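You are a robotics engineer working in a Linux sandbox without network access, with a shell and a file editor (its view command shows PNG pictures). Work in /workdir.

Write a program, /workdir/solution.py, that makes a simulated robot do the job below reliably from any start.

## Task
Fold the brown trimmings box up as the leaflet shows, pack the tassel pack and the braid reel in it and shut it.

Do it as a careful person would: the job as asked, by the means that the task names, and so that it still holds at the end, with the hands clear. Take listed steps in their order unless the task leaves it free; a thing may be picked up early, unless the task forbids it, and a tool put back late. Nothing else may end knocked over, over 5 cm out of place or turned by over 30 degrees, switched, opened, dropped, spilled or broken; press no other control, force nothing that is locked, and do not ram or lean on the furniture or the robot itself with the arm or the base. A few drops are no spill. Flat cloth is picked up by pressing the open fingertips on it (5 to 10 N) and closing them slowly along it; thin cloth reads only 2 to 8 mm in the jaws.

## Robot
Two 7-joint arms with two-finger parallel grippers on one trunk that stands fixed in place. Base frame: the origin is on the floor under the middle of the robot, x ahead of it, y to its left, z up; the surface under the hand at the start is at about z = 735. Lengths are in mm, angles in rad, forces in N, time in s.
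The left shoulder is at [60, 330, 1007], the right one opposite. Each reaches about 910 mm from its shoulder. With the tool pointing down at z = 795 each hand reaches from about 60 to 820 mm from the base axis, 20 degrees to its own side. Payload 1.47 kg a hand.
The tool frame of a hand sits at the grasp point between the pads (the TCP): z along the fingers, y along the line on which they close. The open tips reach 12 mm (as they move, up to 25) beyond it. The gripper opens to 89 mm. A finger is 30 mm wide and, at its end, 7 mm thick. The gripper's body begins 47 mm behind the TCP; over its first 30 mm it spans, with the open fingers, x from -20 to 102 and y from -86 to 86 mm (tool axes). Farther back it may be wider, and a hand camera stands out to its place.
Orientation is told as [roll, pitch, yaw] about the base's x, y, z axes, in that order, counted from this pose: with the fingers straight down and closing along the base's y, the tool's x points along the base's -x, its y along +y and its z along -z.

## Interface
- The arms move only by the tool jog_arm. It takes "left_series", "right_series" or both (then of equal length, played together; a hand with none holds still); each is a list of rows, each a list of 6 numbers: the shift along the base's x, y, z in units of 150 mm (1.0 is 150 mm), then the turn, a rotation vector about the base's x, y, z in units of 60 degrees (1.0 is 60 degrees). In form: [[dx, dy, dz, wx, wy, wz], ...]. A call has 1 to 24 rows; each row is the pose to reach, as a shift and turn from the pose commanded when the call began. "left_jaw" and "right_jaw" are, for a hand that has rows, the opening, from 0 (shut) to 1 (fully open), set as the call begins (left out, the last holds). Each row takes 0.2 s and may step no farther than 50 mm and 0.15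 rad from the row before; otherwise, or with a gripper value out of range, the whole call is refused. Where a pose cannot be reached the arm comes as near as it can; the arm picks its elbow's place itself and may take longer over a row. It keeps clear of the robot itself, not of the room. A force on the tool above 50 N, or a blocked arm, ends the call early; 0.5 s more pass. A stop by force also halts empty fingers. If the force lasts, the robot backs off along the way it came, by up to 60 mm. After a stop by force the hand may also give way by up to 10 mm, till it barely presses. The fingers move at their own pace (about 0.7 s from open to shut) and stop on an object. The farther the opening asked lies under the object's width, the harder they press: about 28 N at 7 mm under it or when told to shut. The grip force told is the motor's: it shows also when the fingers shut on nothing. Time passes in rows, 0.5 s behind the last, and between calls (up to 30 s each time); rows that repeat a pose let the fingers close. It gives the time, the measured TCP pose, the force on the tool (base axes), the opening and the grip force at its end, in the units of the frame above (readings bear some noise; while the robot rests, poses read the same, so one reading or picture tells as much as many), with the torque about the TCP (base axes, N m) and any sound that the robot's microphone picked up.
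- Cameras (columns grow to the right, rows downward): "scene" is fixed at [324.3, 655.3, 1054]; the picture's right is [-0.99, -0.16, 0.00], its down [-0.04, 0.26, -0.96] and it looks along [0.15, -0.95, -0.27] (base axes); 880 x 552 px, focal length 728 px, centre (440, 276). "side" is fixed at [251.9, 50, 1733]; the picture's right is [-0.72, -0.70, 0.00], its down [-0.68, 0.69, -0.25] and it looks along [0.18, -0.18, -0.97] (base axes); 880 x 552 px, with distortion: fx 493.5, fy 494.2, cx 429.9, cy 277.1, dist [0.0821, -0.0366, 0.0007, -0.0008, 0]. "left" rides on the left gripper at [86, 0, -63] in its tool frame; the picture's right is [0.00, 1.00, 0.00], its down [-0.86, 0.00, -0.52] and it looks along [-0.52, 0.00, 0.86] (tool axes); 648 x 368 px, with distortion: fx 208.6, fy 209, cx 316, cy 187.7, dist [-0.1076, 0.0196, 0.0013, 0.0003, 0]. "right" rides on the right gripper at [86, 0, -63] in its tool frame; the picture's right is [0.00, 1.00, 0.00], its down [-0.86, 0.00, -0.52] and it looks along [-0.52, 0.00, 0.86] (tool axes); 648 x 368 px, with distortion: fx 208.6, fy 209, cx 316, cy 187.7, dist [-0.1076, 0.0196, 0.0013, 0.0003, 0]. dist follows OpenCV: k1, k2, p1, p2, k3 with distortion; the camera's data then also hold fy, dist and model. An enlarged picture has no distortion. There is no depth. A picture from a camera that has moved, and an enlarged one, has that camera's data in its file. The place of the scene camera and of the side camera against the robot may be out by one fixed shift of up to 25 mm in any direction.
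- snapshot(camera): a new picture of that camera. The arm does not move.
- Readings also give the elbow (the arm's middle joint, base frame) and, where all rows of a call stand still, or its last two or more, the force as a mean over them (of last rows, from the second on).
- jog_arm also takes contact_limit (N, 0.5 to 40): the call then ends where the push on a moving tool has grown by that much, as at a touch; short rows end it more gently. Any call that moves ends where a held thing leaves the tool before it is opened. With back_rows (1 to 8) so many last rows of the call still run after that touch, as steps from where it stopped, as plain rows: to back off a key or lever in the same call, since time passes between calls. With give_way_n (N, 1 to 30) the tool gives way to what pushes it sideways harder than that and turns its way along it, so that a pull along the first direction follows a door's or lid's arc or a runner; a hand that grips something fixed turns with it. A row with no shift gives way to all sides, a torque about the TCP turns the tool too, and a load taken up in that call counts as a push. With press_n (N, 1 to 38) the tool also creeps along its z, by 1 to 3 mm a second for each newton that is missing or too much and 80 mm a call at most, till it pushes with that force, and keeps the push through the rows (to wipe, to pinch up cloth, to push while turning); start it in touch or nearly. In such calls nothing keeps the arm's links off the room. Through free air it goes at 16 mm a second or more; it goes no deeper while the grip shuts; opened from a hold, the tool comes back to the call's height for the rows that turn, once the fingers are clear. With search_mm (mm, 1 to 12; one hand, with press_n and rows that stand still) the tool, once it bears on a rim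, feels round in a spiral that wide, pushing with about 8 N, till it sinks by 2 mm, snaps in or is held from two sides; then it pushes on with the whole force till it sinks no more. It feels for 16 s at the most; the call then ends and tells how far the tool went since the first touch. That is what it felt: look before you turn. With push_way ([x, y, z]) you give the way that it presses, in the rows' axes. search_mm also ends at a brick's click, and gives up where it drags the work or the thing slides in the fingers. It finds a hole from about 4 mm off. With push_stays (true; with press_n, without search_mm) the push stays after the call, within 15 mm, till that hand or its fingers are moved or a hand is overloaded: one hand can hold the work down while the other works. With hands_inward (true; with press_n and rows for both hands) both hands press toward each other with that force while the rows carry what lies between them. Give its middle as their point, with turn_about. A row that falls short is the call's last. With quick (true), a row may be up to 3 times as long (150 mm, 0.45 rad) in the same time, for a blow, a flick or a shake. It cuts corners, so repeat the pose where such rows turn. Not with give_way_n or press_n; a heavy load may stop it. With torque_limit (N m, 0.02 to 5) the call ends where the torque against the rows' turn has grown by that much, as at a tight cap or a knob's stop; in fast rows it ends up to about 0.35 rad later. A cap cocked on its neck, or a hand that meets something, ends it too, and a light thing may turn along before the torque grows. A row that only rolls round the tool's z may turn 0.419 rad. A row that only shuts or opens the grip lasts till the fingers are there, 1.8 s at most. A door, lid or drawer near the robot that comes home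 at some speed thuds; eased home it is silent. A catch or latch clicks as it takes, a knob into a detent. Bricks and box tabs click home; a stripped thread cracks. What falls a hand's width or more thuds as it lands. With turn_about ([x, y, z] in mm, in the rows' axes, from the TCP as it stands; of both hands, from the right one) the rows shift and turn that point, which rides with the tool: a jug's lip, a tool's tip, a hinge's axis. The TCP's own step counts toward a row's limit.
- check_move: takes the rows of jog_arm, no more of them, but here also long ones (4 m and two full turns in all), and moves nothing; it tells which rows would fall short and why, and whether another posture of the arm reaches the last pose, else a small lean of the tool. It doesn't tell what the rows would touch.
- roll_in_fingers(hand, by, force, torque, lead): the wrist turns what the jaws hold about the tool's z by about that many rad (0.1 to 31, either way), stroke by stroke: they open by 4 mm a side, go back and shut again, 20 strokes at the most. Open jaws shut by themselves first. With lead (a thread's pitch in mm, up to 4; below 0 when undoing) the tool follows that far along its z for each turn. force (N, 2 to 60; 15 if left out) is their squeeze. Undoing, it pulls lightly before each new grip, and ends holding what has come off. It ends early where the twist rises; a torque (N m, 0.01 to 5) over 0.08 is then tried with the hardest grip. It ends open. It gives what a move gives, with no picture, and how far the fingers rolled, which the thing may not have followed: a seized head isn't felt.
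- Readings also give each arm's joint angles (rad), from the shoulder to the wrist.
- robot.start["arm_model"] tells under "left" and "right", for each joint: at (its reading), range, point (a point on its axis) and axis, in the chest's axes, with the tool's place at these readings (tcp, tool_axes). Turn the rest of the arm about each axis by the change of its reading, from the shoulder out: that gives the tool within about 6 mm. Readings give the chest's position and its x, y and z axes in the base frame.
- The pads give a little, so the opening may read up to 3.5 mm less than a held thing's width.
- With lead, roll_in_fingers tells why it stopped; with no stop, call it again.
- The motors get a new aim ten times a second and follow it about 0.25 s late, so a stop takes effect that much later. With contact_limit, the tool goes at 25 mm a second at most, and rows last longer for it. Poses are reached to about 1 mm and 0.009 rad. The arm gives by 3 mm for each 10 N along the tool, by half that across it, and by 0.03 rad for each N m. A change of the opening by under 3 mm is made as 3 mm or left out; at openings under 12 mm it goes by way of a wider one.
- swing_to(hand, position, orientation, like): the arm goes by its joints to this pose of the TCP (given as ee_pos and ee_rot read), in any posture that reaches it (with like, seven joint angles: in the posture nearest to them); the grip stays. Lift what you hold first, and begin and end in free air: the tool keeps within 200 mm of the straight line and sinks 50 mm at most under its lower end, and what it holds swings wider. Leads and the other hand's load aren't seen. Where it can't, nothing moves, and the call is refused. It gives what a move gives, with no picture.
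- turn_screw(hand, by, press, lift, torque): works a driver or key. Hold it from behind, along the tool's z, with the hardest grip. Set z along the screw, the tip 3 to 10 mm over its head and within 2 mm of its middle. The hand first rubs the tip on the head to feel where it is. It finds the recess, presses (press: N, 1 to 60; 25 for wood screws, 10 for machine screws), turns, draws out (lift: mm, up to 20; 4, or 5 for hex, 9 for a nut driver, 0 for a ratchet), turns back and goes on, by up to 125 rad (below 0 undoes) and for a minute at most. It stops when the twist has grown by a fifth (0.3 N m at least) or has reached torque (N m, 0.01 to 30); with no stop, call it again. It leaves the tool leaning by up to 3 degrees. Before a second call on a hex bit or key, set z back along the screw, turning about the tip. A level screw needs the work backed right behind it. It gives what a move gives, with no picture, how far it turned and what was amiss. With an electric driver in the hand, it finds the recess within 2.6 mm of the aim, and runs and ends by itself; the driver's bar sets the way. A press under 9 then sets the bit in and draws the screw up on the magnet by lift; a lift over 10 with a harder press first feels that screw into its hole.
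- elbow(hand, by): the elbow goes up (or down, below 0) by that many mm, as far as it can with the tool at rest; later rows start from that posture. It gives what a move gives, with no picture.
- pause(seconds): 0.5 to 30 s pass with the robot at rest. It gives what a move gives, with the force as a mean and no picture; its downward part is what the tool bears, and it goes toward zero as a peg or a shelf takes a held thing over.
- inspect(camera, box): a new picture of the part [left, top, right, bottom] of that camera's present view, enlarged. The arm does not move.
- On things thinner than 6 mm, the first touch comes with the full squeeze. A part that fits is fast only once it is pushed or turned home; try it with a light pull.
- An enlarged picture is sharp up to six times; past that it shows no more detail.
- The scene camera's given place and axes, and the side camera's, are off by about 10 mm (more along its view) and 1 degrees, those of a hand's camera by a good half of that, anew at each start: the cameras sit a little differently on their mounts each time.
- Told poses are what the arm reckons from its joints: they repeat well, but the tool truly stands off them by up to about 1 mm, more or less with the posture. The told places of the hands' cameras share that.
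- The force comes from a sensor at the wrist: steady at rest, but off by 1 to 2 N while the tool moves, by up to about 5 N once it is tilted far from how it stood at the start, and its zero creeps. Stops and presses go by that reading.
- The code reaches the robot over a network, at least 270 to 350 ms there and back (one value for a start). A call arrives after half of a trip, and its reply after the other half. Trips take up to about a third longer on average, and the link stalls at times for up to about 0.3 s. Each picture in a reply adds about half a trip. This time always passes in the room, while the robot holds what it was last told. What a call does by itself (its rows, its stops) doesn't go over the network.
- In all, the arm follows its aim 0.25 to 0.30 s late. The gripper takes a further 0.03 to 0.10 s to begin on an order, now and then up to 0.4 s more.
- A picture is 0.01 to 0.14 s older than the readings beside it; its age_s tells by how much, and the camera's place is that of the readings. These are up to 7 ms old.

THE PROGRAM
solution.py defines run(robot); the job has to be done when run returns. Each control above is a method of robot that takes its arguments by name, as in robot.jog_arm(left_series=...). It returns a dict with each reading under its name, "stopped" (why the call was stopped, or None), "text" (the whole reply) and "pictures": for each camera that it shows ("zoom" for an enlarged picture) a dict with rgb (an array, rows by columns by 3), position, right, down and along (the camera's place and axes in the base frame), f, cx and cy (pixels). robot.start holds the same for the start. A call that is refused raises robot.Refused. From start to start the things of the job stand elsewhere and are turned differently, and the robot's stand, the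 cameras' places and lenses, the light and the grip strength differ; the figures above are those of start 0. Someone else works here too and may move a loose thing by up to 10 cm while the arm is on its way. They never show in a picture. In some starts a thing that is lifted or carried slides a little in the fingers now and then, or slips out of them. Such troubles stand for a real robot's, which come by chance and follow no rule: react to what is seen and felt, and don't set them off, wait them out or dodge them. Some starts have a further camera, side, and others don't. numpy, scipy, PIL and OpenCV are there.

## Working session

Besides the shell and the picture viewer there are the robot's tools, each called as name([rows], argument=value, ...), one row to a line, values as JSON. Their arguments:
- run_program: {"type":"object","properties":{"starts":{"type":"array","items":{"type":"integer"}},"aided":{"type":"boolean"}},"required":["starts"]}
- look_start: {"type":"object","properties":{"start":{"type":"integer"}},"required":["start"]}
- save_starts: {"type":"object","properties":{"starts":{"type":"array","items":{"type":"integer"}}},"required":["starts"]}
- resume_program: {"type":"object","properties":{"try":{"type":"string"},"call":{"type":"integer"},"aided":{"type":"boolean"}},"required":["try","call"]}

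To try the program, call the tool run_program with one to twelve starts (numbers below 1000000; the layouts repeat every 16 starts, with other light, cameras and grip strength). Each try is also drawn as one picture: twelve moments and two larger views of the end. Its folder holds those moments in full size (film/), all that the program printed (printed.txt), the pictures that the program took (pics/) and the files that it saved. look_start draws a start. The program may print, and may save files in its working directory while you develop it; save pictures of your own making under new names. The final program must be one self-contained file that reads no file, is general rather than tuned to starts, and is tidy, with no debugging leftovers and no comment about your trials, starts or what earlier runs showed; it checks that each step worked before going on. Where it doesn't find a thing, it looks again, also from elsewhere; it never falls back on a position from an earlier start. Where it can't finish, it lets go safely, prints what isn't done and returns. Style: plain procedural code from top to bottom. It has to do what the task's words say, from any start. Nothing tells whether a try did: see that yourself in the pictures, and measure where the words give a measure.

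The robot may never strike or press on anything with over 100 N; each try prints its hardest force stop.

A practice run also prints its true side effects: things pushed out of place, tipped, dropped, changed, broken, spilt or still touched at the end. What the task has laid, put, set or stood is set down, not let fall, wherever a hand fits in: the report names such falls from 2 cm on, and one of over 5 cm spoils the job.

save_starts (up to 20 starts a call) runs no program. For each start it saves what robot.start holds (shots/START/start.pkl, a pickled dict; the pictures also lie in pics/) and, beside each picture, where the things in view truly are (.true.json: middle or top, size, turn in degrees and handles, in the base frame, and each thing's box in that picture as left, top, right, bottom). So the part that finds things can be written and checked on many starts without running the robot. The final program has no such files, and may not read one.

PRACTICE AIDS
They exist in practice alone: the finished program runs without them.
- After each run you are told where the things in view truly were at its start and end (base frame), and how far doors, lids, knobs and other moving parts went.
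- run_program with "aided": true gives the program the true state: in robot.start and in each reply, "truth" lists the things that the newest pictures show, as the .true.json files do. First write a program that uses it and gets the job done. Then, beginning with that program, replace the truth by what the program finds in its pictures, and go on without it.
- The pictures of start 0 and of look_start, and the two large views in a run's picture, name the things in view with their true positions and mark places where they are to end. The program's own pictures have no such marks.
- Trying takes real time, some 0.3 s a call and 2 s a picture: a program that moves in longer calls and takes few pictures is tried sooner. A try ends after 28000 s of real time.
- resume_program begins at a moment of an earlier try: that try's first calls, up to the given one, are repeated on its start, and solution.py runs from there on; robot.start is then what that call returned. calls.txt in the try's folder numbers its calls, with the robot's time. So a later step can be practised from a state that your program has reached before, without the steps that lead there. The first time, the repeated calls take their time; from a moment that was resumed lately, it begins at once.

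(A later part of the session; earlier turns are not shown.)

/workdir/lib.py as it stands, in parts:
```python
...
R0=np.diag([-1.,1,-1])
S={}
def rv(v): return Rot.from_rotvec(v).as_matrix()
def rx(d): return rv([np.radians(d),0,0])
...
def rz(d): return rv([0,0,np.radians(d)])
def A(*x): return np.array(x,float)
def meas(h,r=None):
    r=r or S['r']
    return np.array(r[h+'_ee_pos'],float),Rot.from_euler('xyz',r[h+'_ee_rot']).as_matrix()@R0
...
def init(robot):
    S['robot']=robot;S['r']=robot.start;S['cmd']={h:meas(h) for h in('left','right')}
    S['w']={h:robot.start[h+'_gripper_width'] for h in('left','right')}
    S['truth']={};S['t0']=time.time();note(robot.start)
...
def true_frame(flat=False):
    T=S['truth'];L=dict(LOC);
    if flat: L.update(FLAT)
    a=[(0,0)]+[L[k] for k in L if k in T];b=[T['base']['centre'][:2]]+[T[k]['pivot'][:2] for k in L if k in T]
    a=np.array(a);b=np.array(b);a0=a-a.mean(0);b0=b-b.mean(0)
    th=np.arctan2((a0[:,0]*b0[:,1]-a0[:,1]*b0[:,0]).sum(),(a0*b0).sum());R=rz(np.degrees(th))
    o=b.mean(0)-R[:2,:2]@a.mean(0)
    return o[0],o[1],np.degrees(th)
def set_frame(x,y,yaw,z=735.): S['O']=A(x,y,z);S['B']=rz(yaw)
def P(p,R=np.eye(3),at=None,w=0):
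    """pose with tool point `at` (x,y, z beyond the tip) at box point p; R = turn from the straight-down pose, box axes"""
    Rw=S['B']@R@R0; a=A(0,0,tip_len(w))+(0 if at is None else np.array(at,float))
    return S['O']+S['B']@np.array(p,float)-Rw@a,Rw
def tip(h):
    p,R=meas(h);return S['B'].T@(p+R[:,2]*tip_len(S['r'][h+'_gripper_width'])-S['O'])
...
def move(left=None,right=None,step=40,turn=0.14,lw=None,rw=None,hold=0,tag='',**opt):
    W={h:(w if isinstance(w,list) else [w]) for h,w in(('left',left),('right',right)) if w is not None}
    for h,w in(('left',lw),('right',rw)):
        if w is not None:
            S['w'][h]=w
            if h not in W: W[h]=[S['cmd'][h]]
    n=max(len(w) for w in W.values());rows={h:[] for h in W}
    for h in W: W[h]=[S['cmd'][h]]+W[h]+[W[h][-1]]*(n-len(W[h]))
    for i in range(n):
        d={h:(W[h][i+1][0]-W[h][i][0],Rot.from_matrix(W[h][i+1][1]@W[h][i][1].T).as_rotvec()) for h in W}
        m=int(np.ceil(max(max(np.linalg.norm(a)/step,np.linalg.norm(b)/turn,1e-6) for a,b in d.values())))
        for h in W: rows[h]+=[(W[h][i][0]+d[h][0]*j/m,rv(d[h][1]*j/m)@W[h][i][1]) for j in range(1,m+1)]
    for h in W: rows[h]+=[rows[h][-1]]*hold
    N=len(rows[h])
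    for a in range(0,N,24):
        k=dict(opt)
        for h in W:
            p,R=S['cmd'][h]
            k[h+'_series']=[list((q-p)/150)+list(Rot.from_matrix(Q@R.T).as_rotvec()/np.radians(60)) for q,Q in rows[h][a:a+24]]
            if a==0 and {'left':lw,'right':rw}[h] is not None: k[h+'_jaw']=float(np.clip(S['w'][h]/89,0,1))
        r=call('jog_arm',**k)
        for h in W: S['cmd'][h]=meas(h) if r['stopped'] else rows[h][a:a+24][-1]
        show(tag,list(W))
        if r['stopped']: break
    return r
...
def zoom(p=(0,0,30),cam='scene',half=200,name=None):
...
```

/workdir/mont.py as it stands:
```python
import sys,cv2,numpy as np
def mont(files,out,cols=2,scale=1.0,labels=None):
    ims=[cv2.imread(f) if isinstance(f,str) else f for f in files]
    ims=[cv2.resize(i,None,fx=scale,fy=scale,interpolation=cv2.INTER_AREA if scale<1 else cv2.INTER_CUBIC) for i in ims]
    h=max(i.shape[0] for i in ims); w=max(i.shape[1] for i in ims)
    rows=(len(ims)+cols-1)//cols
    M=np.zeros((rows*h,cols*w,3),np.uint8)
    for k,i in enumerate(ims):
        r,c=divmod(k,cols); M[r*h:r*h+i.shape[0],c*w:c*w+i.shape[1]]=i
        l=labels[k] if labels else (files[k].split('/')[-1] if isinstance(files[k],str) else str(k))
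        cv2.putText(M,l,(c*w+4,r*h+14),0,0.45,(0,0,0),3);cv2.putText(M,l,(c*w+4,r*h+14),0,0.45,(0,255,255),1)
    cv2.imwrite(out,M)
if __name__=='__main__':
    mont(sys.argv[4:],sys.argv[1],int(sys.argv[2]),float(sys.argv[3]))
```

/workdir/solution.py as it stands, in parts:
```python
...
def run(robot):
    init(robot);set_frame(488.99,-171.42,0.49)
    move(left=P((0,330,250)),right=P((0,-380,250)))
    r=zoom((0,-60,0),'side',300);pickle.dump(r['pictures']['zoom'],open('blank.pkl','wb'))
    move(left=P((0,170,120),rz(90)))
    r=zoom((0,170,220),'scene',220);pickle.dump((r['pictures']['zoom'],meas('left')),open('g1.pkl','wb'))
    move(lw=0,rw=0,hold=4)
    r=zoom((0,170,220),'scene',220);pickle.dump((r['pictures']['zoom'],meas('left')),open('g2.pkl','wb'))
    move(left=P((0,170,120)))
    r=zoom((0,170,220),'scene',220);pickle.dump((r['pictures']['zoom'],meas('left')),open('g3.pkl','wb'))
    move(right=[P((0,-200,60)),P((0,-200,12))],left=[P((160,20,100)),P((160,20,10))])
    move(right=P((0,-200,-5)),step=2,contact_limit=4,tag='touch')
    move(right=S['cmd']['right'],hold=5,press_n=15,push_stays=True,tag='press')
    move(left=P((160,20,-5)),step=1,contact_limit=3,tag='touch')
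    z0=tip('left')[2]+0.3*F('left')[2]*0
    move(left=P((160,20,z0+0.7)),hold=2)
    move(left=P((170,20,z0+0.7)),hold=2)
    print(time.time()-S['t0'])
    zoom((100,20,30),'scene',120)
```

run_program(starts=[2], aided=true)

```text
start 2: the program ran to its end; ended at 27 s after 15 calls; force stops 0; side effects: none; picture: runs/003_start2/film.png
truly, at the start (base frame, mm): brown trimmings box middle [489.0, -171.0, 736.0], turned -179.0 degrees; tassel pack middle [478.0, 175.0, 752.0], turned -101.0 degrees; brown trimmings box inside top [489.0, -173.0, 738.0], turned -179.0 degrees; braid reel middle [387.0, 204.0, 752.0], turned -117.0 degrees; trimmings board middle [435.0, 189.0, 739.0], turned -107.0 degrees; brown trimmings box right side middle [370.0, -172.0, 736.0], turned to -0.0 degrees (shut 90.0, open 0.0); brown trimmings box right back ear middle [371.0, -275.0, 736.0], turned to 0.0 degrees (shut 90.0, open 0.0); brown trimmings box back wall middle [490.0, -276.0, 736.0], turned to -0.0 degrees (shut 90.0, open 0.0); brown trimmings box right front ear middle [369.0, -70.0, 736.0], turned to -0.0 degrees (shut 90.0, open 0.0); brown trimmings box front wall middle [488.0, -67.0, 736.0], turned to -0.0 degrees (shut 90.0, open 0.0); brown trimmings box wall top middle [488.0, -36.0, 736.0], turned to -0.0 degrees (shut 90.0, open 0.0); brown trimmings box left side middle [609.0, -170.0, 736.0], turned to -0.0 degrees (shut 90.0, open 0.0); brown trimmings box inner wall middle [488.0, -6.0, 736.0], turned to -0.0 degrees (shut 90.0, open 0.0); brown trimmings box right lid wing middle [383.0, -379.0, 736.0], turned to 0.0 degrees (shut 90.0, open 0.0); brown trimmings box lid middle [491.0, -375.0, 736.0], turned to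 0.0 degrees (shut 90.0, open 0.0); brown trimmings box left back ear middle [609.0, -273.0, 736.0], turned to 0.0 degrees (shut 90.0, open 0.0)
truly, at the end (base frame, mm): brown trimmings box middle [489.0, -171.0, 736.0], turned -179.0 degrees; tassel pack middle [478.0, 175.0, 752.0], turned -101.0 degrees; brown trimmings box inside top [489.0, -173.0, 738.0], turned -179.0 degrees; braid reel middle [387.0, 204.0, 752.0], turned -117.0 degrees; brown trimmings box lid middle [491.0, -375.0, 736.0], turned to 0.0 degrees (shut 90.0, open 0.0); brown trimmings box lid flap middle [492.0, -469.0, 736.0], turned to 0.0 degrees (shut 90.0, open 0.0); brown trimmings box right lid wing middle [383.0, -379.0, 736.0], turned to 0.0 degrees (shut 90.0, open 0.0); brown trimmings box left lid wing middle [599.0, -377.0, 736.0], turned to 0.0 degrees (shut 90.0, open 0.0); brown trimmings box back wall middle [490.0, -276.0, 736.0], turned to -0.0 degrees (shut 90.0, open 0.0); brown trimmings box left front ear middle [607.0, -68.0, 736.0], turned to -0.0 degrees (shut 90.0, open 0.0); brown trimmings box left side middle [609.0, -170.0, 736.0], turned to -0.0 degrees (shut 90.0, open 0.0); brown trimmings box right back ear middle [371.0, -275.0, 736.0], turned to 0.0 degrees (shut 90.0, open 0.0); brown trimmings box left back ear middle [609.0, -273.0, 736.0], turned to 0.0 degrees (shut 90.0, open 0.0); brown trimmings box front wall middle [488.0, -67.0, 736.0], turned to -0.0 degrees (shut 90.0, open 0.0); brown trimmings box wall top middle [488.0, -36.0, 736.0], turned to -0.0 degrees (shut 90.0, open 0.0); box folding leaflet middle [828.0, -55.0, 868.0], turned -83.0 degrees
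truly, parts that move: brown trimmings box right side turns from 90 (shut) to 0 (open) degrees: -0 at the start, -0 to -0 on the way, -0 at the end; brown trimmings box right back ear turns from 90 (shut) to 0 (open) degrees: 0 at the start, 0 to 0 on the way, 0 at the end; brown trimmings box back wall turns from 90 (shut) to 0 (open) degrees: -0 at the start, -0 to -0 on the way, -0 at the end; brown trimmings box right front ear turns from 90 (shut) to 0 (open) degrees: -0 at the start, -0 to -0 on the way, -0 at the end; brown trimmings box front wall turns from 90 (shut) to 0 (open) degrees: -0 at the start, -0 to -0 on the way, -0 at the end; brown trimmings box wall top turns from 90 (shut) to 0 (open) degrees: -0 at the start, -0 to -0 on the way, -0 at the end; brown trimmings box left side turns from 90 (shut) to 0 (open) degrees: -0 at the start, -0 to -0 on the way, -0 at the end; brown trimmings box inner wall turns from 90 (shut) to 0 (open) degrees: -0 at the start, -0 to -0 on the way, -0 at the end
[1] 3s : L [0.6, 329.6, 262.4] F[-0.2, -0.3, -0.4] w88.8 R [0.2, -379.9, 262.4] F[0.0, 0.7, 0.5] w88.8 
       base=[489.0, -171.0, 736.0] -179.0 tilt 0
[3] 7s : L [0.4, 170.0, 132.4] F[-0.1, 0.0, 0.0] w88.8 
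       base=[489.0, -171.0, 736.0] -179.0 tilt 0
[5] 10s : L [0.2, 169.6, 119.8] F[-0.3, -0.2, 0.0] w0.0 R [-0.3, -380.1, 250.1] F[0.1, 0.1, 0.3] w0.0 
       base=[489.0, -171.0, 736.0] -179.0 tilt 0
[7] 13s : L [0.3, 169.9, 120.2] F[-0.0, -0.1, 0.2] w0.0 
       base=[489.0, -171.0, 736.0] -179.0 tilt 0
[9] 16s : L [128.0, 49.8, 103.9] F[0.2, -0.5, 0.0] w0.0 R [-0.3, -225.1, 86.8] F[0.2, 0.4, 0.0] w0.0 left hand out of reach, approached as far as the arm can: row 6 (row 6: the arm is stretched; short by 13.0 mm and 0.0 rad)
[10] 18s touch: R [-0.1, -226.0, 70.7] F[-0.2, 0.2, 0.1] w0.0 
[11] 20s press: R [-0.3, -225.7, 34.2] F[-0.1, 0.4, 0.0] w0.0 
[12] 24s touch: L [127.7, 49.9, 88.8] F[0.3, -0.2, -0.1] w0.0 
[13] 26s : L [126.5, 51.4, 120.3] F[0.1, -0.4, 0.1] w0.0 left hand out of reach, approached as far as the arm can: row 2 (row 2: the arm is stretched; short by 32.0 mm and 0.0 rad)
[14] 27s : L [126.9, 52.0, 119.3] F[0.3, -0.6, 0.2] w0.0 left hand out of reach, approached as far as the arm can: row 1 (row 1: the arm is stretched; short by 9.0 mm and 0.0 rad)
30.30156445503235
       base=[489.0, -171.0, 736.0] -179.0 tilt 0
```

```bash
cd /workdir; ls runs/003_start2; python3 mont.py v/a.png 2 1 runs/003_start2/z00[2468]*.jpg
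```

```text
blank.pkl
calls.txt
film
film.png
g1.pkl
g2.pkl
g3.pkl
pics
printed.txt
solution.py
z002_side.jpg
z004_scene.jpg
z006_scene.jpg
z008_scene.jpg
z015_scene.jpg
```

View /workdir/v/a.png

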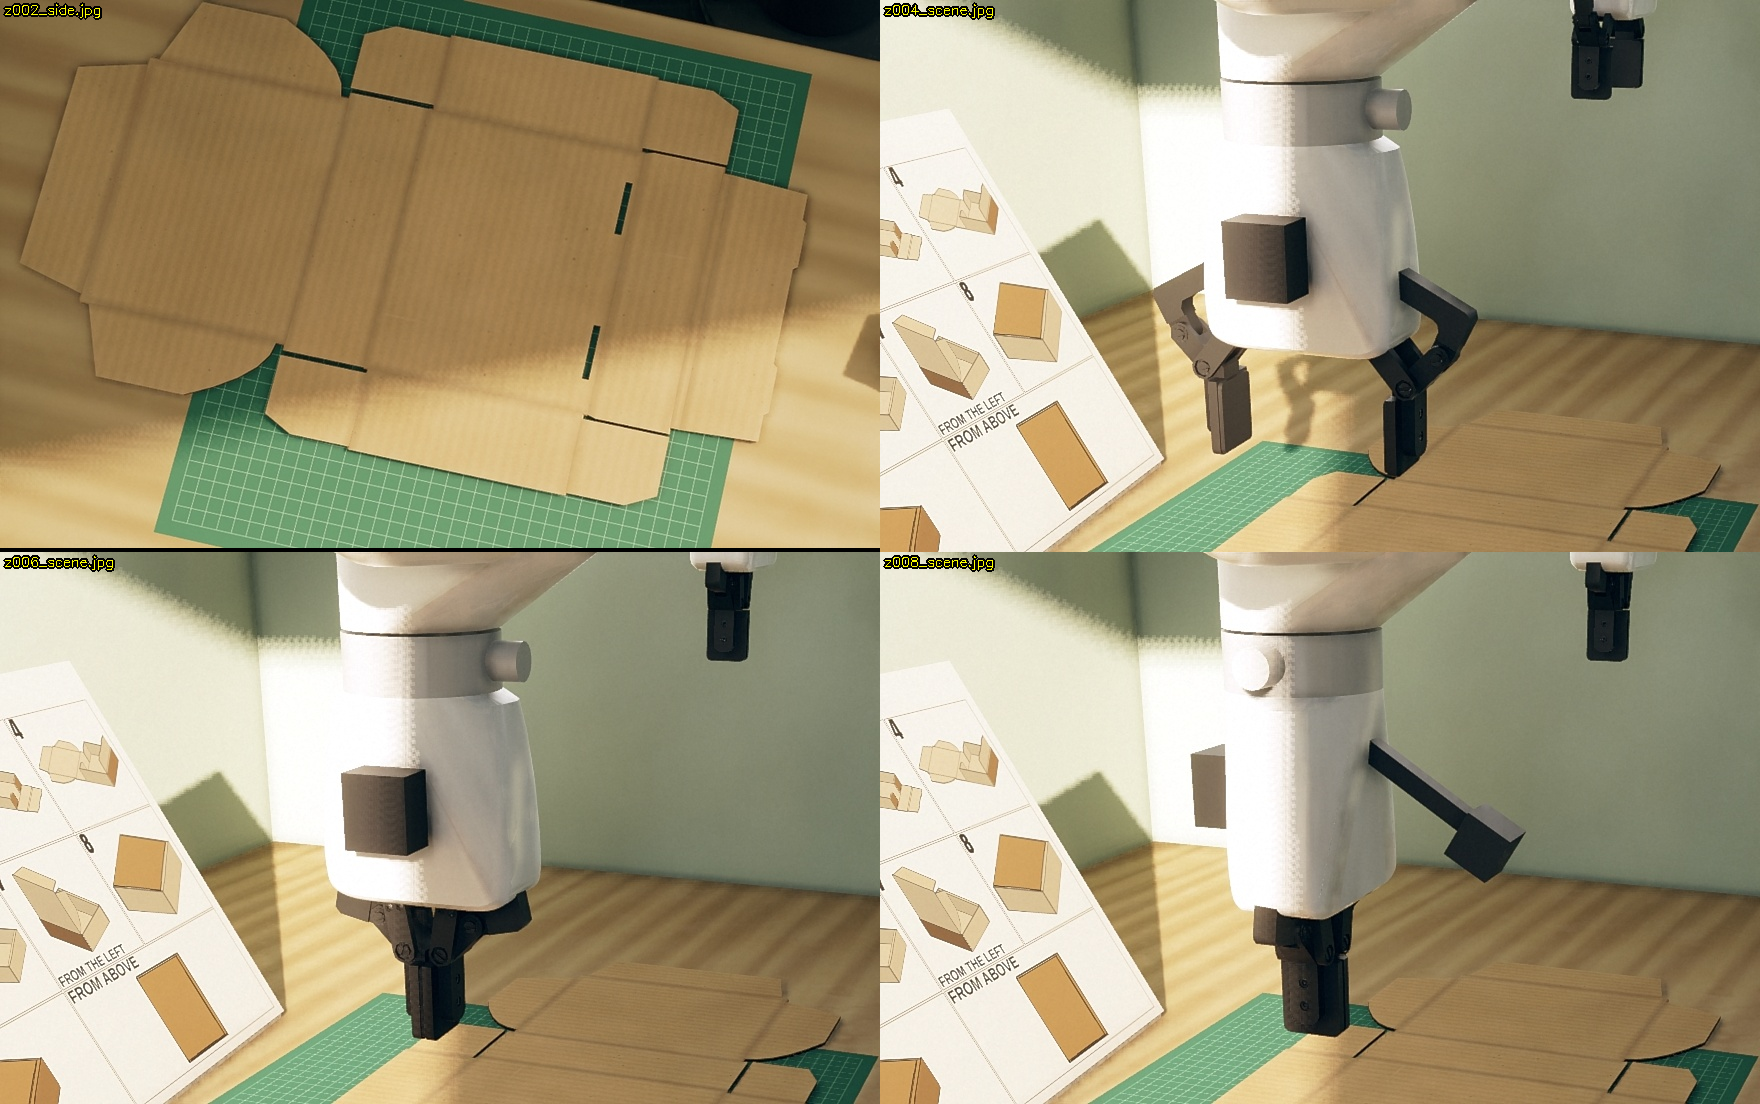

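```bash
cd /workdir; cat > rect.py <<'E'
import pickle,numpy as np,cv2
from lib import rz
c=pickle.load(open('runs/003_start2/blank.pkl','rb'))
k=3
v,u=np.meshgrid(np.arange(-340,220,1/k),np.arange(-170,170,1/k))
p=np.stack([u,v,0*u+3],-1)@rz(0.49).T+[488.99,-171.42,735]-c['position']
z=p@c['along'];x=c['cx']+c['f']*(p@c['right'])/z;y=c['cy']+c['f']*(p@c['down'])/z
im=cv2.remap(c['rgb'][...,::-1],x.astype('f4'),y.astype('f4'),cv2.INTER_CUBIC)
cv2.imwrite('v/a.png',im)
E
python3 rect.py
cat > e1.py <<'E'
def run(robot):
    init(robot);set_frame(385.61,-117.07,13.24)
    c=robot.start['pictures']['scene']
    d=c['position']-A(330,300,0); a=np.degrees(np.arctan2(d[1],d[0]))
    for ang,w in((a-180,40),(a-90,0)):
        move(left=(A(330,300,1060),rz(ang)@R0),lw=w,hold=3)
        q=S['B'].T@(A(330,300,1080)-S['O'])
        r=zoom(q,'scene',110);pickle.dump((r['pictures']['zoom'],meas('left')),open(f'g{w}.pkl','wb'))
    move(right=[P((0,-200,100)),P((0,-200,12))],left=[P((160,20,150)),P((160,20,10))],rw=0,lw=0)
    move(right=P((0,-200,-5)),step=2,contact_limit=4,tag='touch')
    move(right=S['cmd']['right'],hold=5,press_n=15,push_stays=True,tag='press')
    move(left=P((160,20,-5)),step=1,contact_limit=3,tag='touch')
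    z0=tip('left')[2]
    move(left=P((160,20,z0+0.7)),hold=2)
    move(left=P((152,20,z0+0.7)),hold=2)
    move(left=P((142,20,z0+0.7)),step=0.5,contact_limit=4,tag='edge')
    u0=tip('left')[0]
    move(left=S['cmd']['left'],hold=5,press_n=6,push_way=list(-S['B'][:,0]),tag='press')
    u0=tip('left')[0]-0.9
    zoom((100,20,30),'scene',120)
    L=55.3
    for th in(10,20,30,45):
        move(left=[P((u0-L*(1-np.cos(np.radians(t))),20,z0+0.7+L*np.sin(np.radians(t)))) for t in np.linspace(th-8,th,5)],tag=f'arc {th}')
        zoom((100,20,30),'scene',120)
    move(left=P((u0+10,20,40)));zoom((100,20,30),'scene',120)
    print(time.time()-S['t0'])
E
sed -i "s/S\['cmd'\]\[h\]=meas(h) if r\['stopped'\] else rows/S['cmd'][h]=meas(h) if r['stopped'] or h+' hand out of reach' in r['text'] or 'press_n' in opt else rows/" lib.py
sed -i 's/P((160,20/P((175,20/g; s/P((152,20/P((166,20/; s/P((142,20/P((156,20/' e1.py
cat lib.py e1.py > solution.py
```

```text
(no output)
```

View /workdir/v/a.png

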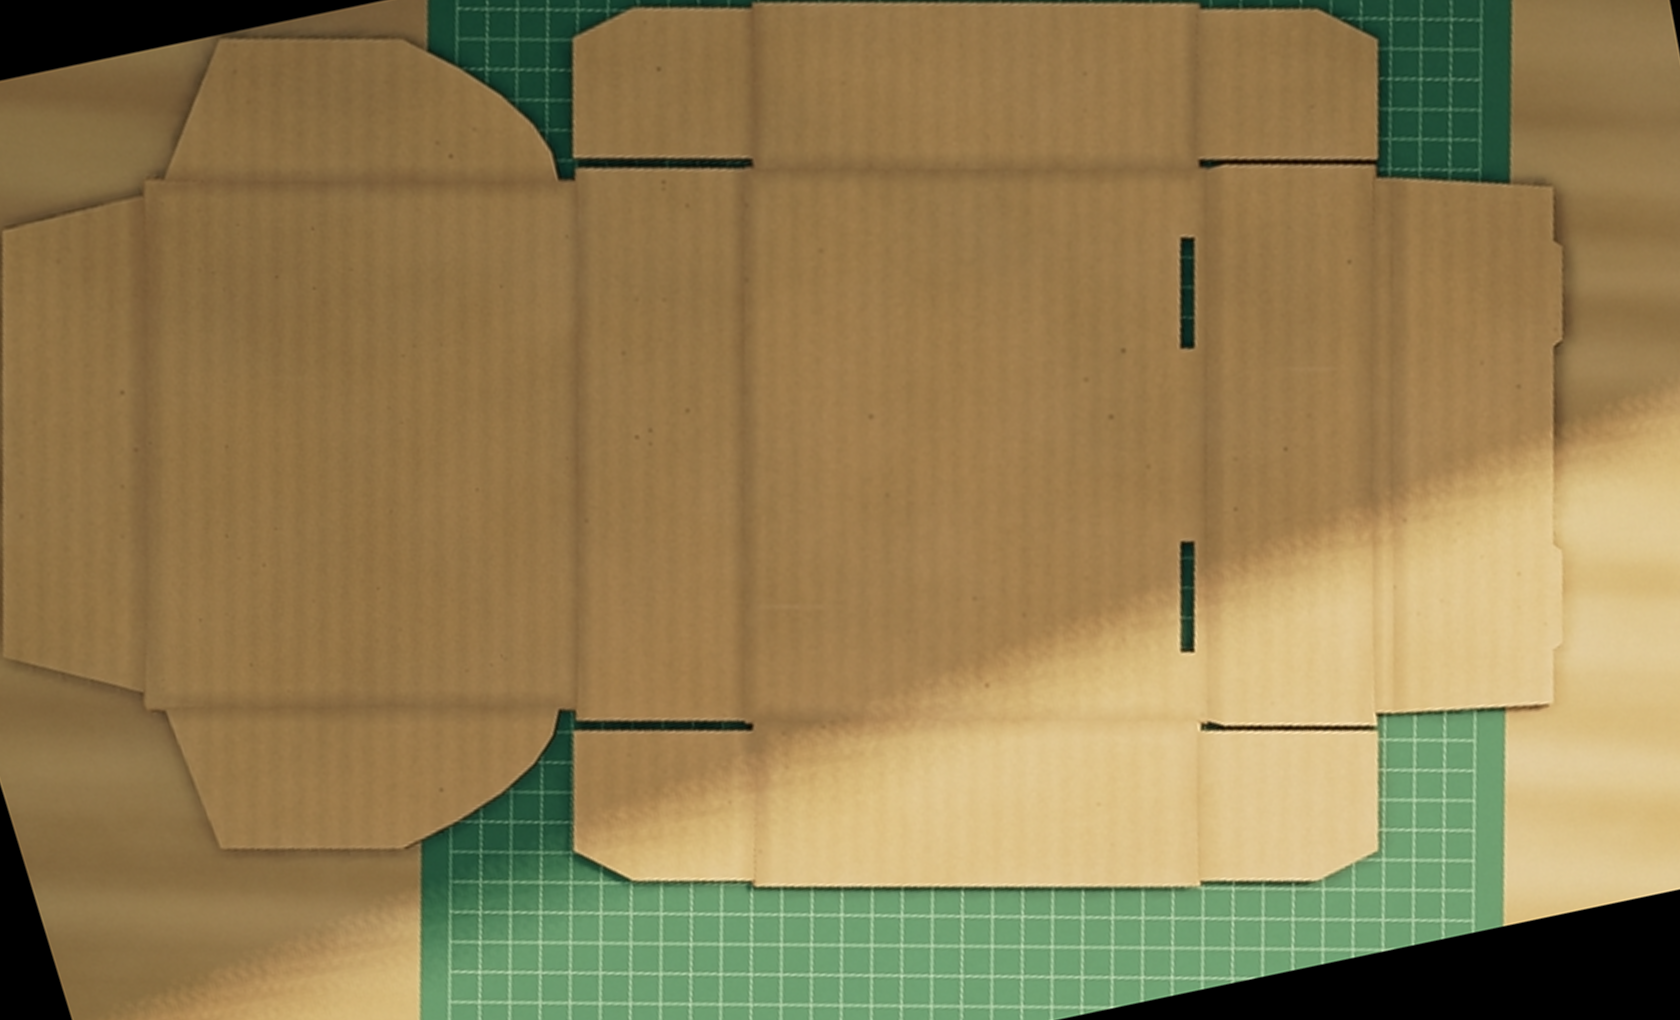

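run_program(starts=[4], aided=true)

```text
start 4: the program ran to its end; ended at 42 s after 23 calls; force stops 0; side effects: tr box lid is still touched; picture: runs/004_start4/film.png
truly, at the start (base frame, mm): brown trimmings box middle [386.0, -117.0, 736.0], turned -167.0 degrees; tassel pack middle [429.0, 203.0, 752.0], turned -153.0 degrees; brown trimmings box inside top [386.0, -119.0, 738.0], turned -167.0 degrees; braid reel middle [394.0, 291.0, 752.0], turned -169.0 degrees; brown trimmings box back wall middle [410.0, -218.0, 736.0], turned to -0.0 degrees (shut 90.0, open 0.0); brown trimmings box left back ear middle [525.0, -190.0, 736.0], turned to 0.0 degrees (shut 90.0, open 0.0); trimmings board middle [412.0, 245.0, 739.0], turned -159.0 degrees; brown trimmings box left side middle [502.0, -90.0, 736.0], turned to -0.0 degrees (shut 90.0, open 0.0); brown trimmings box lid middle [432.0, -315.0, 736.0], turned to 0.0 degrees (shut 90.0, open 0.0); brown trimmings box right back ear middle [294.0, -244.0, 736.0], turned to 0.0 degrees (shut 90.0, open 0.0); brown trimmings box left lid wing middle [538.0, -293.0, 736.0], turned to 0.0 degrees (shut 90.0, open 0.0); brown trimmings box right side middle [270.0, -144.0, 736.0], turned to -0.0 degrees (shut 90.0, open 0.0); brown trimmings box right lid wing middle [328.0, -343.0, 736.0], turned to 0.0 degrees (shut 90.0, open 0.0); brown trimmings box front wall middle [362.0, -15.0, 736.0], turned to -0.0 degrees (shut 90.0, open 0.0); brown trimmings box left front ear middle [478.0, 10.0, 736.0], turned to -0.0 degrees (shut 90.0, open 0.0); brown trimmings box wall top middle [355.0, 15.0, 736.0], turned to -0.0 degrees (shut 90.0, open 0.0)
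truly, at the end (base frame, mm): brown trimmings box middle [375.0, -120.0, 737.0], turned -163.0 degrees; tassel pack middle [429.0, 203.0, 752.0], turned -153.0 degrees; brown trimmings box inside top [375.0, -122.0, 738.0], turned -163.0 degrees; braid reel middle [394.0, 291.0, 752.0], turned -169.0 degrees; brown trimmings box lid middle [432.0, -315.0, 736.0], turned to 0.1 degrees (shut 90.0, open 0.0); brown trimmings box left side middle [489.0, -86.0, 737.0], turned to 0.4 degrees (shut 90.0, open 0.0); brown trimmings box back wall middle [404.0, -220.0, 737.0], turned to -0.0 degrees (shut 90.0, open 0.0); brown trimmings box lid flap middle [459.0, -406.0, 736.0], turned to 0.1 degrees (shut 90.0, open 0.0); brown trimmings box left lid wing middle [537.0, -288.0, 737.0], turned to 0.1 degrees (shut 90.0, open 0.0); brown trimmings box right lid wing middle [330.0, -349.0, 737.0], turned to 0.1 degrees (shut 90.0, open 0.0); brown trimmings box left front ear middle [460.0, 12.0, 737.0], turned to 0.1 degrees (shut 90.0, open 0.0); brown trimmings box left back ear middle [518.0, -185.0, 737.0], turned to 1.1 degrees (shut 90.0, open 0.0); brown trimmings box right back ear middle [290.0, -252.0, 737.0], turned to 1.1 degrees (shut 90.0, open 0.0); brown trimmings box front wall middle [345.0, -20.0, 737.0], turned to 0.2 degrees (shut 90.0, open 0.0); brown trimmings box wall top middle [336.0, 9.0, 737.0], turned to -0.3 degrees (shut 90.0, open 0.0); brown trimmings box right side middle [260.0, -154.0, 737.0], turned to -0.0 degrees (shut 90.0, open 0.0)
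truly, parts that move: brown trimmings box back wall turns from 90 (shut) to 0 (open) degrees: -0 at the start, -0 to 1.8 on the way, -0 at the end; brown trimmings box left back ear turns from 90 (shut) to 0 (open) degrees: 0 at the start, 0 to 1.6 on the way, 1.1 at the end; brown trimmings box left side turns from 90 (shut) to 0 (open) degrees: -0 at the start, -0 to 5.2 on the way, 0.4 at the end; brown trimmings box lid turns from 90 (shut) to 0 (open) degrees: 0 at the start, 0 to 7 on the way, 0.1 at the end; brown trimmings box right back ear turns from 90 (shut) to 0 (open) degrees: 0 at the start, 0 to 1.9 on the way, 1.1 at the end; brown trimmings box left lid wing turns from 90 (shut) to 0 (open) degrees: 0 at the start, 0 to 0.1 on the way, 0.1 at the end; brown trimmings box right side turns from 90 (shut) to 0 (open) degrees: -0 at the start, -0 to -0 on the way, -0 at the end; brown trimmings box right lid wing turns from 90 (shut) to 0 (open) degrees: 0 at the start, 0 to 0.1 on the way, 0.1 at the end
[1] 3s : L [41.4, 418.4, 300.9] F[0.1, 0.1, -0.1] w39.6 
       base=[386.0, -117.0, 736.0] -167.0 tilt 0
[3] 7s : L [41.4, 418.8, 300.5] F[0.3, -0.2, -0.1] w0.0 
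       base=[386.0, -117.0, 736.0] -167.0 tilt 0
[5] 12s : L [174.5, 19.9, 9.7] F[-0.2, -0.1, -0.2] w0.0 R [-0.4, -200.4, 11.4] F[-0.2, -0.1, -0.2] w0.0 
[6] 14s touch: R [-0.6, -200.3, 3.0] F[-0.4, -0.2, 0.8] w0.0 stopped in row 7 (right hand): the force on the tool changed by as much as was asked; the commanded pose now lies on the row's line, as far along as the tool got
[7] 16s press: R [-0.5, -200.4, 2.6] F[-5.6, -0.3, 14.2] w0.0 
[8] 20s touch: L [174.5, 20.2, -0.1] F[-0.1, 0.0, 0.1] w0.0 stopped in row 13 (left hand): the force on the tool changed by as much as was asked; the commanded pose now lies on the row's line, as far along as the tool got
[9] 21s : L [175.0, 20.0, 0.4] F[0.3, 0.1, -0.3] w0.0 
[10] 23s : L [166.1, 19.9, 0.7] F[0.1, 0.2, -0.2] w0.0 
[11] 27s edge: L [160.8, 20.8, 0.6] F[1.1, 0.6, -0.1] w0.0 stopped in row 18 (left hand): the force on the tool changed by as much as was asked; the commanded pose now lies on the row's line, as far along as the tool got
[12] 29s press: L [159.1, 21.2, 0.9] F[4.2, 1.3, 0.0] w0.0 
       base=[384.0, -117.0, 737.0] -166.0 tilt 0
[14] 32s arc 10: L [157.8, 20.8, 8.7] F[4.7, 2.6, -0.8] w0.0 
      left side=2.1 lid=2.3 base=[383.0, -118.0, 742.0] -166.0 tilt 2
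[16] 34s arc 20: L [156.0, 20.5, 18.2] F[4.7, 2.0, -1.0] w0.0 
      back wall=0.9 left back ear=0.8 left side=4.1 lid=4.7 right back ear=1.0 base=[381.0, -119.0, 749.0] -165.0 tilt 6
[18] 37s arc 30: L [152.4, 21.0, 26.7] F[6.0, 1.9, -1.0] w0.0 
      back wall=1.8 left back ear=1.6 left side=5.2 lid=7.0 right back ear=1.9 base=[378.0, -120.0, 755.0] -164.0 tilt 9
[20] 39s arc 45: L [139.0, 18.5, 39.1] F[0.2, 0.1, -0.1] w0.0 
      left back ear=1.1 right back ear=1.1 base=[375.0, -120.0, 737.0] -163.0 tilt 0
[22] 41s : L [165.0, 19.2, 39.9] F[0.0, 0.1, 0.1] w0.0 
      left back ear=1.1 right back ear=1.1 base=[375.0, -120.0, 737.0] -163.0 tilt 0
70.0364146232605
```

```bash
cd /workdir; python3 mont.py v/a.png 2 1 runs/004_start4/z00[24]*.jpg
cat > e1.py <<'E'
def run(robot):
    init(robot);set_frame(385.61,-117.07,13.24)
    RR=rx(30);RL=rx(-0)
    move(right=[P((20,-55,100),RR),P((20,-55,15),RR)],left=[P((170,50,150)),P((170,50,10))],rw=0,lw=0)
    move(right=P((20,-55,-5),RR),step=2,contact_limit=4,tag='touch')
    move(right=S['cmd']['right'],hold=5,press_n=20,push_way=[0,0,-1],push_stays=True,tag='press')
    v=50;z0=0.6
    move(left=P((166,v,z0)),hold=2)
    move(left=P((156,v,z0)),step=0.5,contact_limit=4,tag='edge')
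    move(left=S['cmd']['left'],hold=5,press_n=6,push_way=list(-S['B'][:,0]),tag='press')
    u0=tip('left')[0]-0.9
    zoom((100,20,30),'scene',160)
    L=55.3
    for th in(10,20,30,45):
        move(left=[P((u0-L*(1-np.cos(np.radians(t))),v,z0+L*np.sin(np.radians(t)))) for t in np.linspace(th-8,th,5)],hold=2,tag=f'arc {th}')
        zoom((100,20,30),'scene',160)
    move(left=P((u0+10,v,40)));zoom((100,20,30),'scene',160)
    print(time.time()-S['t0'])
E
cat lib.py e1.py > solution.py
```

```text
(no output)
```

View /workdir/v/a.png

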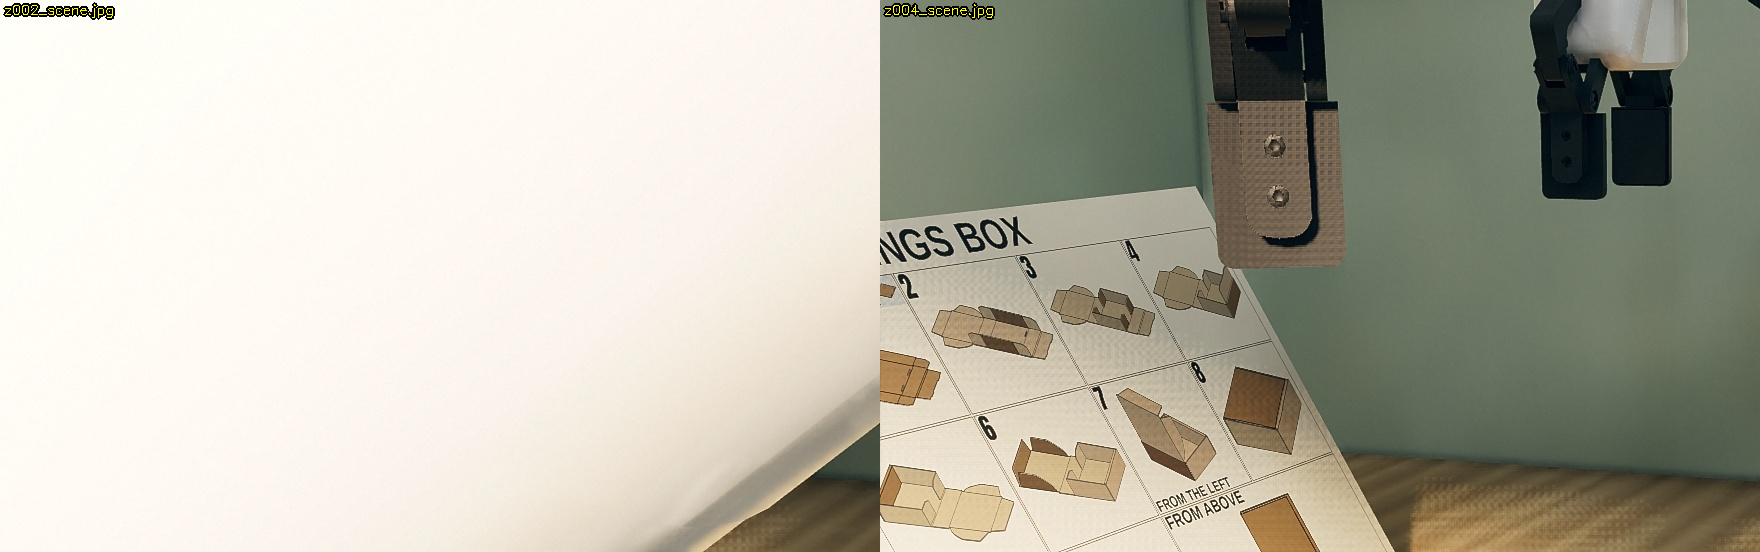

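run_program(starts=[4], aided=true)

```text
start 4: the program ran to its end; ended at 29 s after 17 calls; force stops 0; side effects: tr box is still touched; picture: runs/005_start4/film.png
truly, at the start (base frame, mm): brown trimmings box middle [386.0, -117.0, 736.0], turned -167.0 degrees; tassel pack middle [429.0, 203.0, 752.0], turned -153.0 degrees; brown trimmings box inside top [386.0, -119.0, 738.0], turned -167.0 degrees; braid reel middle [394.0, 291.0, 752.0], turned -169.0 degrees; brown trimmings box back wall middle [410.0, -218.0, 736.0], turned to -0.0 degrees (shut 90.0, open 0.0); brown trimmings box left back ear middle [525.0, -190.0, 736.0], turned to 0.0 degrees (shut 90.0, open 0.0); trimmings board middle [412.0, 245.0, 739.0], turned -159.0 degrees; brown trimmings box left side middle [502.0, -90.0, 736.0], turned to -0.0 degrees (shut 90.0, open 0.0); brown trimmings box lid middle [432.0, -315.0, 736.0], turned to 0.0 degrees (shut 90.0, open 0.0); brown trimmings box right back ear middle [294.0, -244.0, 736.0], turned to 0.0 degrees (shut 90.0, open 0.0); brown trimmings box left lid wing middle [538.0, -293.0, 736.0], turned to 0.0 degrees (shut 90.0, open 0.0); brown trimmings box right side middle [270.0, -144.0, 736.0], turned to -0.0 degrees (shut 90.0, open 0.0); brown trimmings box right lid wing middle [328.0, -343.0, 736.0], turned to 0.0 degrees (shut 90.0, open 0.0); brown trimmings box front wall middle [362.0, -15.0, 736.0], turned to -0.0 degrees (shut 90.0, open 0.0); brown trimmings box left front ear middle [478.0, 10.0, 736.0], turned to -0.0 degrees (shut 90.0, open 0.0); brown trimmings box wall top middle [355.0, 15.0, 736.0], turned to -0.0 degrees (shut 90.0, open 0.0)
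truly, at the end (base frame, mm): brown trimmings box middle [385.0, -116.0, 736.0], turned -166.0 degrees; tassel pack middle [429.0, 203.0, 752.0], turned -153.0 degrees; brown trimmings box inside top [386.0, -118.0, 738.0], turned -166.0 degrees; braid reel middle [394.0, 291.0, 752.0], turned -169.0 degrees; brown trimmings box back wall middle [410.0, -218.0, 736.0], turned to 0.1 degrees (shut 90.0, open 0.0); brown trimmings box left side middle [501.0, -88.0, 736.0], turned to 0.1 degrees (shut 90.0, open 0.0); brown trimmings box left front ear middle [477.0, 11.0, 737.0], turned to -0.0 degrees (shut 90.0, open 0.0); brown trimmings box left back ear middle [525.0, -188.0, 736.0], turned to 0.1 degrees (shut 90.0, open 0.0); brown trimmings box lid middle [434.0, -314.0, 737.0], turned to -0.1 degrees (shut 90.0, open 0.0); brown trimmings box right back ear middle [294.0, -244.0, 737.0], turned to 0.1 degrees (shut 90.0, open 0.0); brown trimmings box right side middle [270.0, -145.0, 737.0], turned to 0.0 degrees (shut 90.0, open 0.0); brown trimmings box left lid wing middle [539.0, -291.0, 737.0], turned to 0.0 degrees (shut 90.0, open 0.0); brown trimmings box front wall middle [361.0, -15.0, 737.0], turned to -0.0 degrees (shut 90.0, open 0.0); brown trimmings box right lid wing middle [330.0, -343.0, 737.0], turned to -0.0 degrees (shut 90.0, open 0.0); brown trimmings box wall top middle [353.0, 15.0, 737.0], turned to -0.0 degrees (shut 90.0, open 0.0); brown trimmings box inner wall middle [346.0, 44.0, 737.0], turned to -0.0 degrees (shut 90.0, open 0.0)
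truly, parts that move: brown trimmings box back wall turns from 90 (shut) to 0 (open) degrees: -0 at the start, -0 to 0.1 on the way, 0.1 at the end; brown trimmings box left back ear turns from 90 (shut) to 0 (open) degrees: 0 at the start, 0 to 0.1 on the way, 0.1 at the end; brown trimmings box left side turns from 90 (shut) to 0 (open) degrees: -0 at the start, -0 to 9.5 on the way, 0.1 at the end; brown trimmings box lid turns from 90 (shut) to 0 (open) degrees: 0 at the start, -0.1 to 0 on the way, -0.1 at the end; brown trimmings box right back ear turns from 90 (shut) to 0 (open) degrees: 0 at the start, 0 to 0.1 on the way, 0.1 at the end; brown trimmings box left lid wing turns from 90 (shut) to 0 (open) degrees: 0 at the start, 0 to 0 on the way, 0 at the end; brown trimmings box right side turns from 90 (shut) to 0 (open) degrees: -0 at the start, -0 to -0 on the way, 0 at the end; brown trimmings box right lid wing turns from 90 (shut) to 0 (open) degrees: 0 at the start, 0 to 0 on the way, -0 at the end
[1] 3s : L [170.1, 49.5, 10.5] F[0.2, 0.3, 0.2] w0.0 R [19.8, -54.9, 14.2] F[-0.6, -1.0, 1.2] w0.0 
[2] 6s touch: R [19.6, -54.7, 5.3] F[-0.6, -0.7, 2.1] w0.0 stopped in row 7 (right hand): the force on the tool changed by as much as was asked; the commanded pose now lies on the row's line, as far along as the tool got
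[3] 8s press: R [19.7, -54.5, 3.7] F[-6.1, -3.1, 20.0] w0.0 
[4] 9s : L [165.4, 50.2, 0.5] F[0.0, 0.2, 0.0] w0.0 
[5] 13s edge: L [161.7, 50.2, 1.4] F[1.3, 0.4, -0.2] w0.0 stopped in row 16 (left hand): the force on the tool changed by as much as was asked; the commanded pose now lies on the row's line, as far along as the tool got
[6] 16s press: L [161.5, 50.7, 1.5] F[5.6, 0.3, -0.1] w0.0 
      left side=1.4 base=[386.0, -117.0, 736.0] -167.0 tilt 0
[8] 18s arc 10: L [160.2, 51.4, 9.3] F[7.1, 0.4, -1.5] w0.0 
      left side=9.5 base=[385.0, -116.0, 736.0] -166.0 tilt 0
[10] 21s arc 20: L [153.6, 48.9, 19.0] F[0.2, 0.1, -0.2] w0.0 
       base=[385.0, -116.0, 736.0] -166.0 tilt 0
[12] 24s arc 30: L [149.1, 49.4, 27.1] F[0.3, -0.2, -0.1] w0.0 
       base=[385.0, -116.0, 736.0] -166.0 tilt 0
[14] 27s arc 45: L [140.2, 49.0, 39.1] F[0.1, 0.1, -0.1] w0.0 
       base=[385.0, -116.0, 736.0] -166.0 tilt 0
[16] 28s : L [166.7, 49.6, 39.1] F[0.3, -0.1, 0.0] w0.0 
       base=[385.0, -116.0, 736.0] -166.0 tilt 0
52.53858828544617
```

```bash
cd /workdir; cat >> lib.py <<'E'
_log=open('log.txt','w',buffering=1)
def print(*a): _log.write(' '.join(str(x) for x in a)+'\n')
Z=A(0,0,1)
def lean(e,phi): return rv(np.cross(e,Z)*np.radians(phi))
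def T(h): return (S['B'].T@np.array(S['r'][h+'_wrist_torque'])).round(2).tolist()
def mv(h,pose=None,w=None,**k): return move(**{h:pose,h[0]+'w':w},**k)
E
cat > e1.py <<'E'
def run(robot):
    init(robot);set_frame(385.61,-117.07,13.24)
    h='right';yaw=rz(-90)
    move(left=P((0,380,250)),right=P((0,-50,200),yaw),rw=61)
    for sg,under in((1,4),(-1,6)):
        e=A(sg,0,0);w=61;H=A(91.5*sg,0,0)
        s=np.sign((yaw@R0)[:,1]@e)
        def pose(d,z,phi,w=w,t=0): return P(H+e*d+Z*z,lean(e,phi)@yaw,(0,-s*(w/2+t),0),w)
        look=lambda: zoom(H+Z*30,'scene',130)
        mv(h,[pose(-4,100,2.5),pose(-4,7,2.5)],w=w)
        mv(h,S['cmd'][h],hold=6,press_n=25,push_way=[0,0,-1],tag='press');print(T(h))
        mv(h,pose(-4,-4,2.5),hold=2,tag='press2');print(T(h))
        mv(h,w=59.3-under,hold=3,tag='pinch');print(T(h),S['r'][h+'_grip_force']);look()
        for phi in (12,25,40):
            mv(h,pose(-4-5,-2.5,phi,t=5),turn=0.07,hold=2,tag=f'roll {phi}');print(T(h),S['r'][h+'_grip_force']);look()
        mv(h,w=80,hold=3,tag='open');look()
        mv(h,pose(-9,100,10));look()
        set_frame(*true_frame())
    print(time.time()-S['t0'])
E
cat lib.py e1.py > solution.py
```

```text
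(no output)
```

run_program(starts=[4], aided=true)

```text
start 4: the program ran to its end; ended at 46 s after 31 calls; force stops 0; side effects: none; picture: runs/006_start4/film.png
truly, at the start (base frame, mm): brown trimmings box middle [386.0, -117.0, 736.0], turned -167.0 degrees; tassel pack middle [429.0, 203.0, 752.0], turned -153.0 degrees; brown trimmings box inside top [386.0, -119.0, 738.0], turned -167.0 degrees; braid reel middle [394.0, 291.0, 752.0], turned -169.0 degrees; brown trimmings box back wall middle [410.0, -218.0, 736.0], turned to -0.0 degrees (shut 90.0, open 0.0); brown trimmings box left back ear middle [525.0, -190.0, 736.0], turned to 0.0 degrees (shut 90.0, open 0.0); trimmings board middle [412.0, 245.0, 739.0], turned -159.0 degrees; brown trimmings box left side middle [502.0, -90.0, 736.0], turned to -0.0 degrees (shut 90.0, open 0.0); brown trimmings box lid middle [432.0, -315.0, 736.0], turned to 0.0 degrees (shut 90.0, open 0.0); brown trimmings box right back ear middle [294.0, -244.0, 736.0], turned to 0.0 degrees (shut 90.0, open 0.0); brown trimmings box left lid wing middle [538.0, -293.0, 736.0], turned to 0.0 degrees (shut 90.0, open 0.0); brown trimmings box right side middle [270.0, -144.0, 736.0], turned to -0.0 degrees (shut 90.0, open 0.0); brown trimmings box right lid wing middle [328.0, -343.0, 736.0], turned to 0.0 degrees (shut 90.0, open 0.0); brown trimmings box front wall middle [362.0, -15.0, 736.0], turned to -0.0 degrees (shut 90.0, open 0.0); brown trimmings box left front ear middle [478.0, 10.0, 736.0], turned to -0.0 degrees (shut 90.0, open 0.0); brown trimmings box wall top middle [355.0, 15.0, 736.0], turned to -0.0 degrees (shut 90.0, open 0.0)
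truly, at the end (base frame, mm): brown trimmings box middle [370.0, -125.0, 736.0], turned -166.0 degrees; tassel pack middle [429.0, 203.0, 752.0], turned -153.0 degrees; brown trimmings box inside top [371.0, -126.0, 738.0], turned -166.0 degrees; braid reel middle [394.0, 291.0, 752.0], turned -169.0 degrees; brown trimmings box right side middle [254.0, -153.0, 737.0], turned to 0.1 degrees (shut 90.0, open 0.0); brown trimmings box right back ear middle [279.0, -252.0, 737.0], turned to 1.1 degrees (shut 90.0, open 0.0); brown trimmings box right front ear middle [230.0, -53.0, 737.0], turned to 0.3 degrees (shut 90.0, open 0.0); brown trimmings box back wall middle [395.0, -226.0, 737.0], turned to 0.0 degrees (shut 90.0, open 0.0); brown trimmings box front wall middle [346.0, -23.0, 737.0], turned to 0.1 degrees (shut 90.0, open 0.0); brown trimmings box wall top middle [338.0, 7.0, 737.0], turned to -0.0 degrees (shut 90.0, open 0.0); brown trimmings box inner wall middle [331.0, 36.0, 737.0], turned to 0.0 degrees (shut 90.0, open 0.0); brown trimmings box right lid wing middle [314.0, -351.0, 737.0], turned to 0.1 degrees (shut 90.0, open 0.0); brown trimmings box lid middle [418.0, -322.0, 737.0], turned to -0.0 degrees (shut 90.0, open 0.0); brown trimmings box left side middle [486.0, -96.0, 737.0], turned to 0.9 degrees (shut 90.0, open 0.0); brown trimmings box left back ear middle [510.0, -196.0, 737.0], turned to 0.1 degrees (shut 90.0, open 0.0); brown trimmings box left front ear middle [462.0, 3.0, 737.0], turned to 0.1 degrees (shut 90.0, open 0.0)
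truly, parts that move: brown trimmings box back wall turns from 90 (shut) to 0 (open) degrees: -0 at the start, -0 to 0.1 on the way, 0 at the end; brown trimmings box left back ear turns from 90 (shut) to 0 (open) degrees: 0 at the start, 0 to 0.1 on the way, 0.1 at the end; brown trimmings box left side turns from 90 (shut) to 0 (open) degrees: -0 at the start, -0 to 0.9 on the way, 0.9 at the end; brown trimmings box lid turns from 90 (shut) to 0 (open) degrees: 0 at the start, -0.1 to 0 on the way, -0 at the end; brown trimmings box right back ear turns from 90 (shut) to 0 (open) degrees: 0 at the start, 0 to 1.1 on the way, 1.1 at the end; brown trimmings box left lid wing turns from 90 (shut) to 0 (open) degrees: 0 at the start, 0 to 0 on the way, 0 at the end; brown trimmings box right side turns from 90 (shut) to 0 (open) degrees: -0 at the start, -0.2 to 0.1 on the way, 0.1 at the end; brown trimmings box right lid wing turns from 90 (shut) to 0 (open) degrees: 0 at the start, 0 to 0.1 on the way, 0.1 at the end
```

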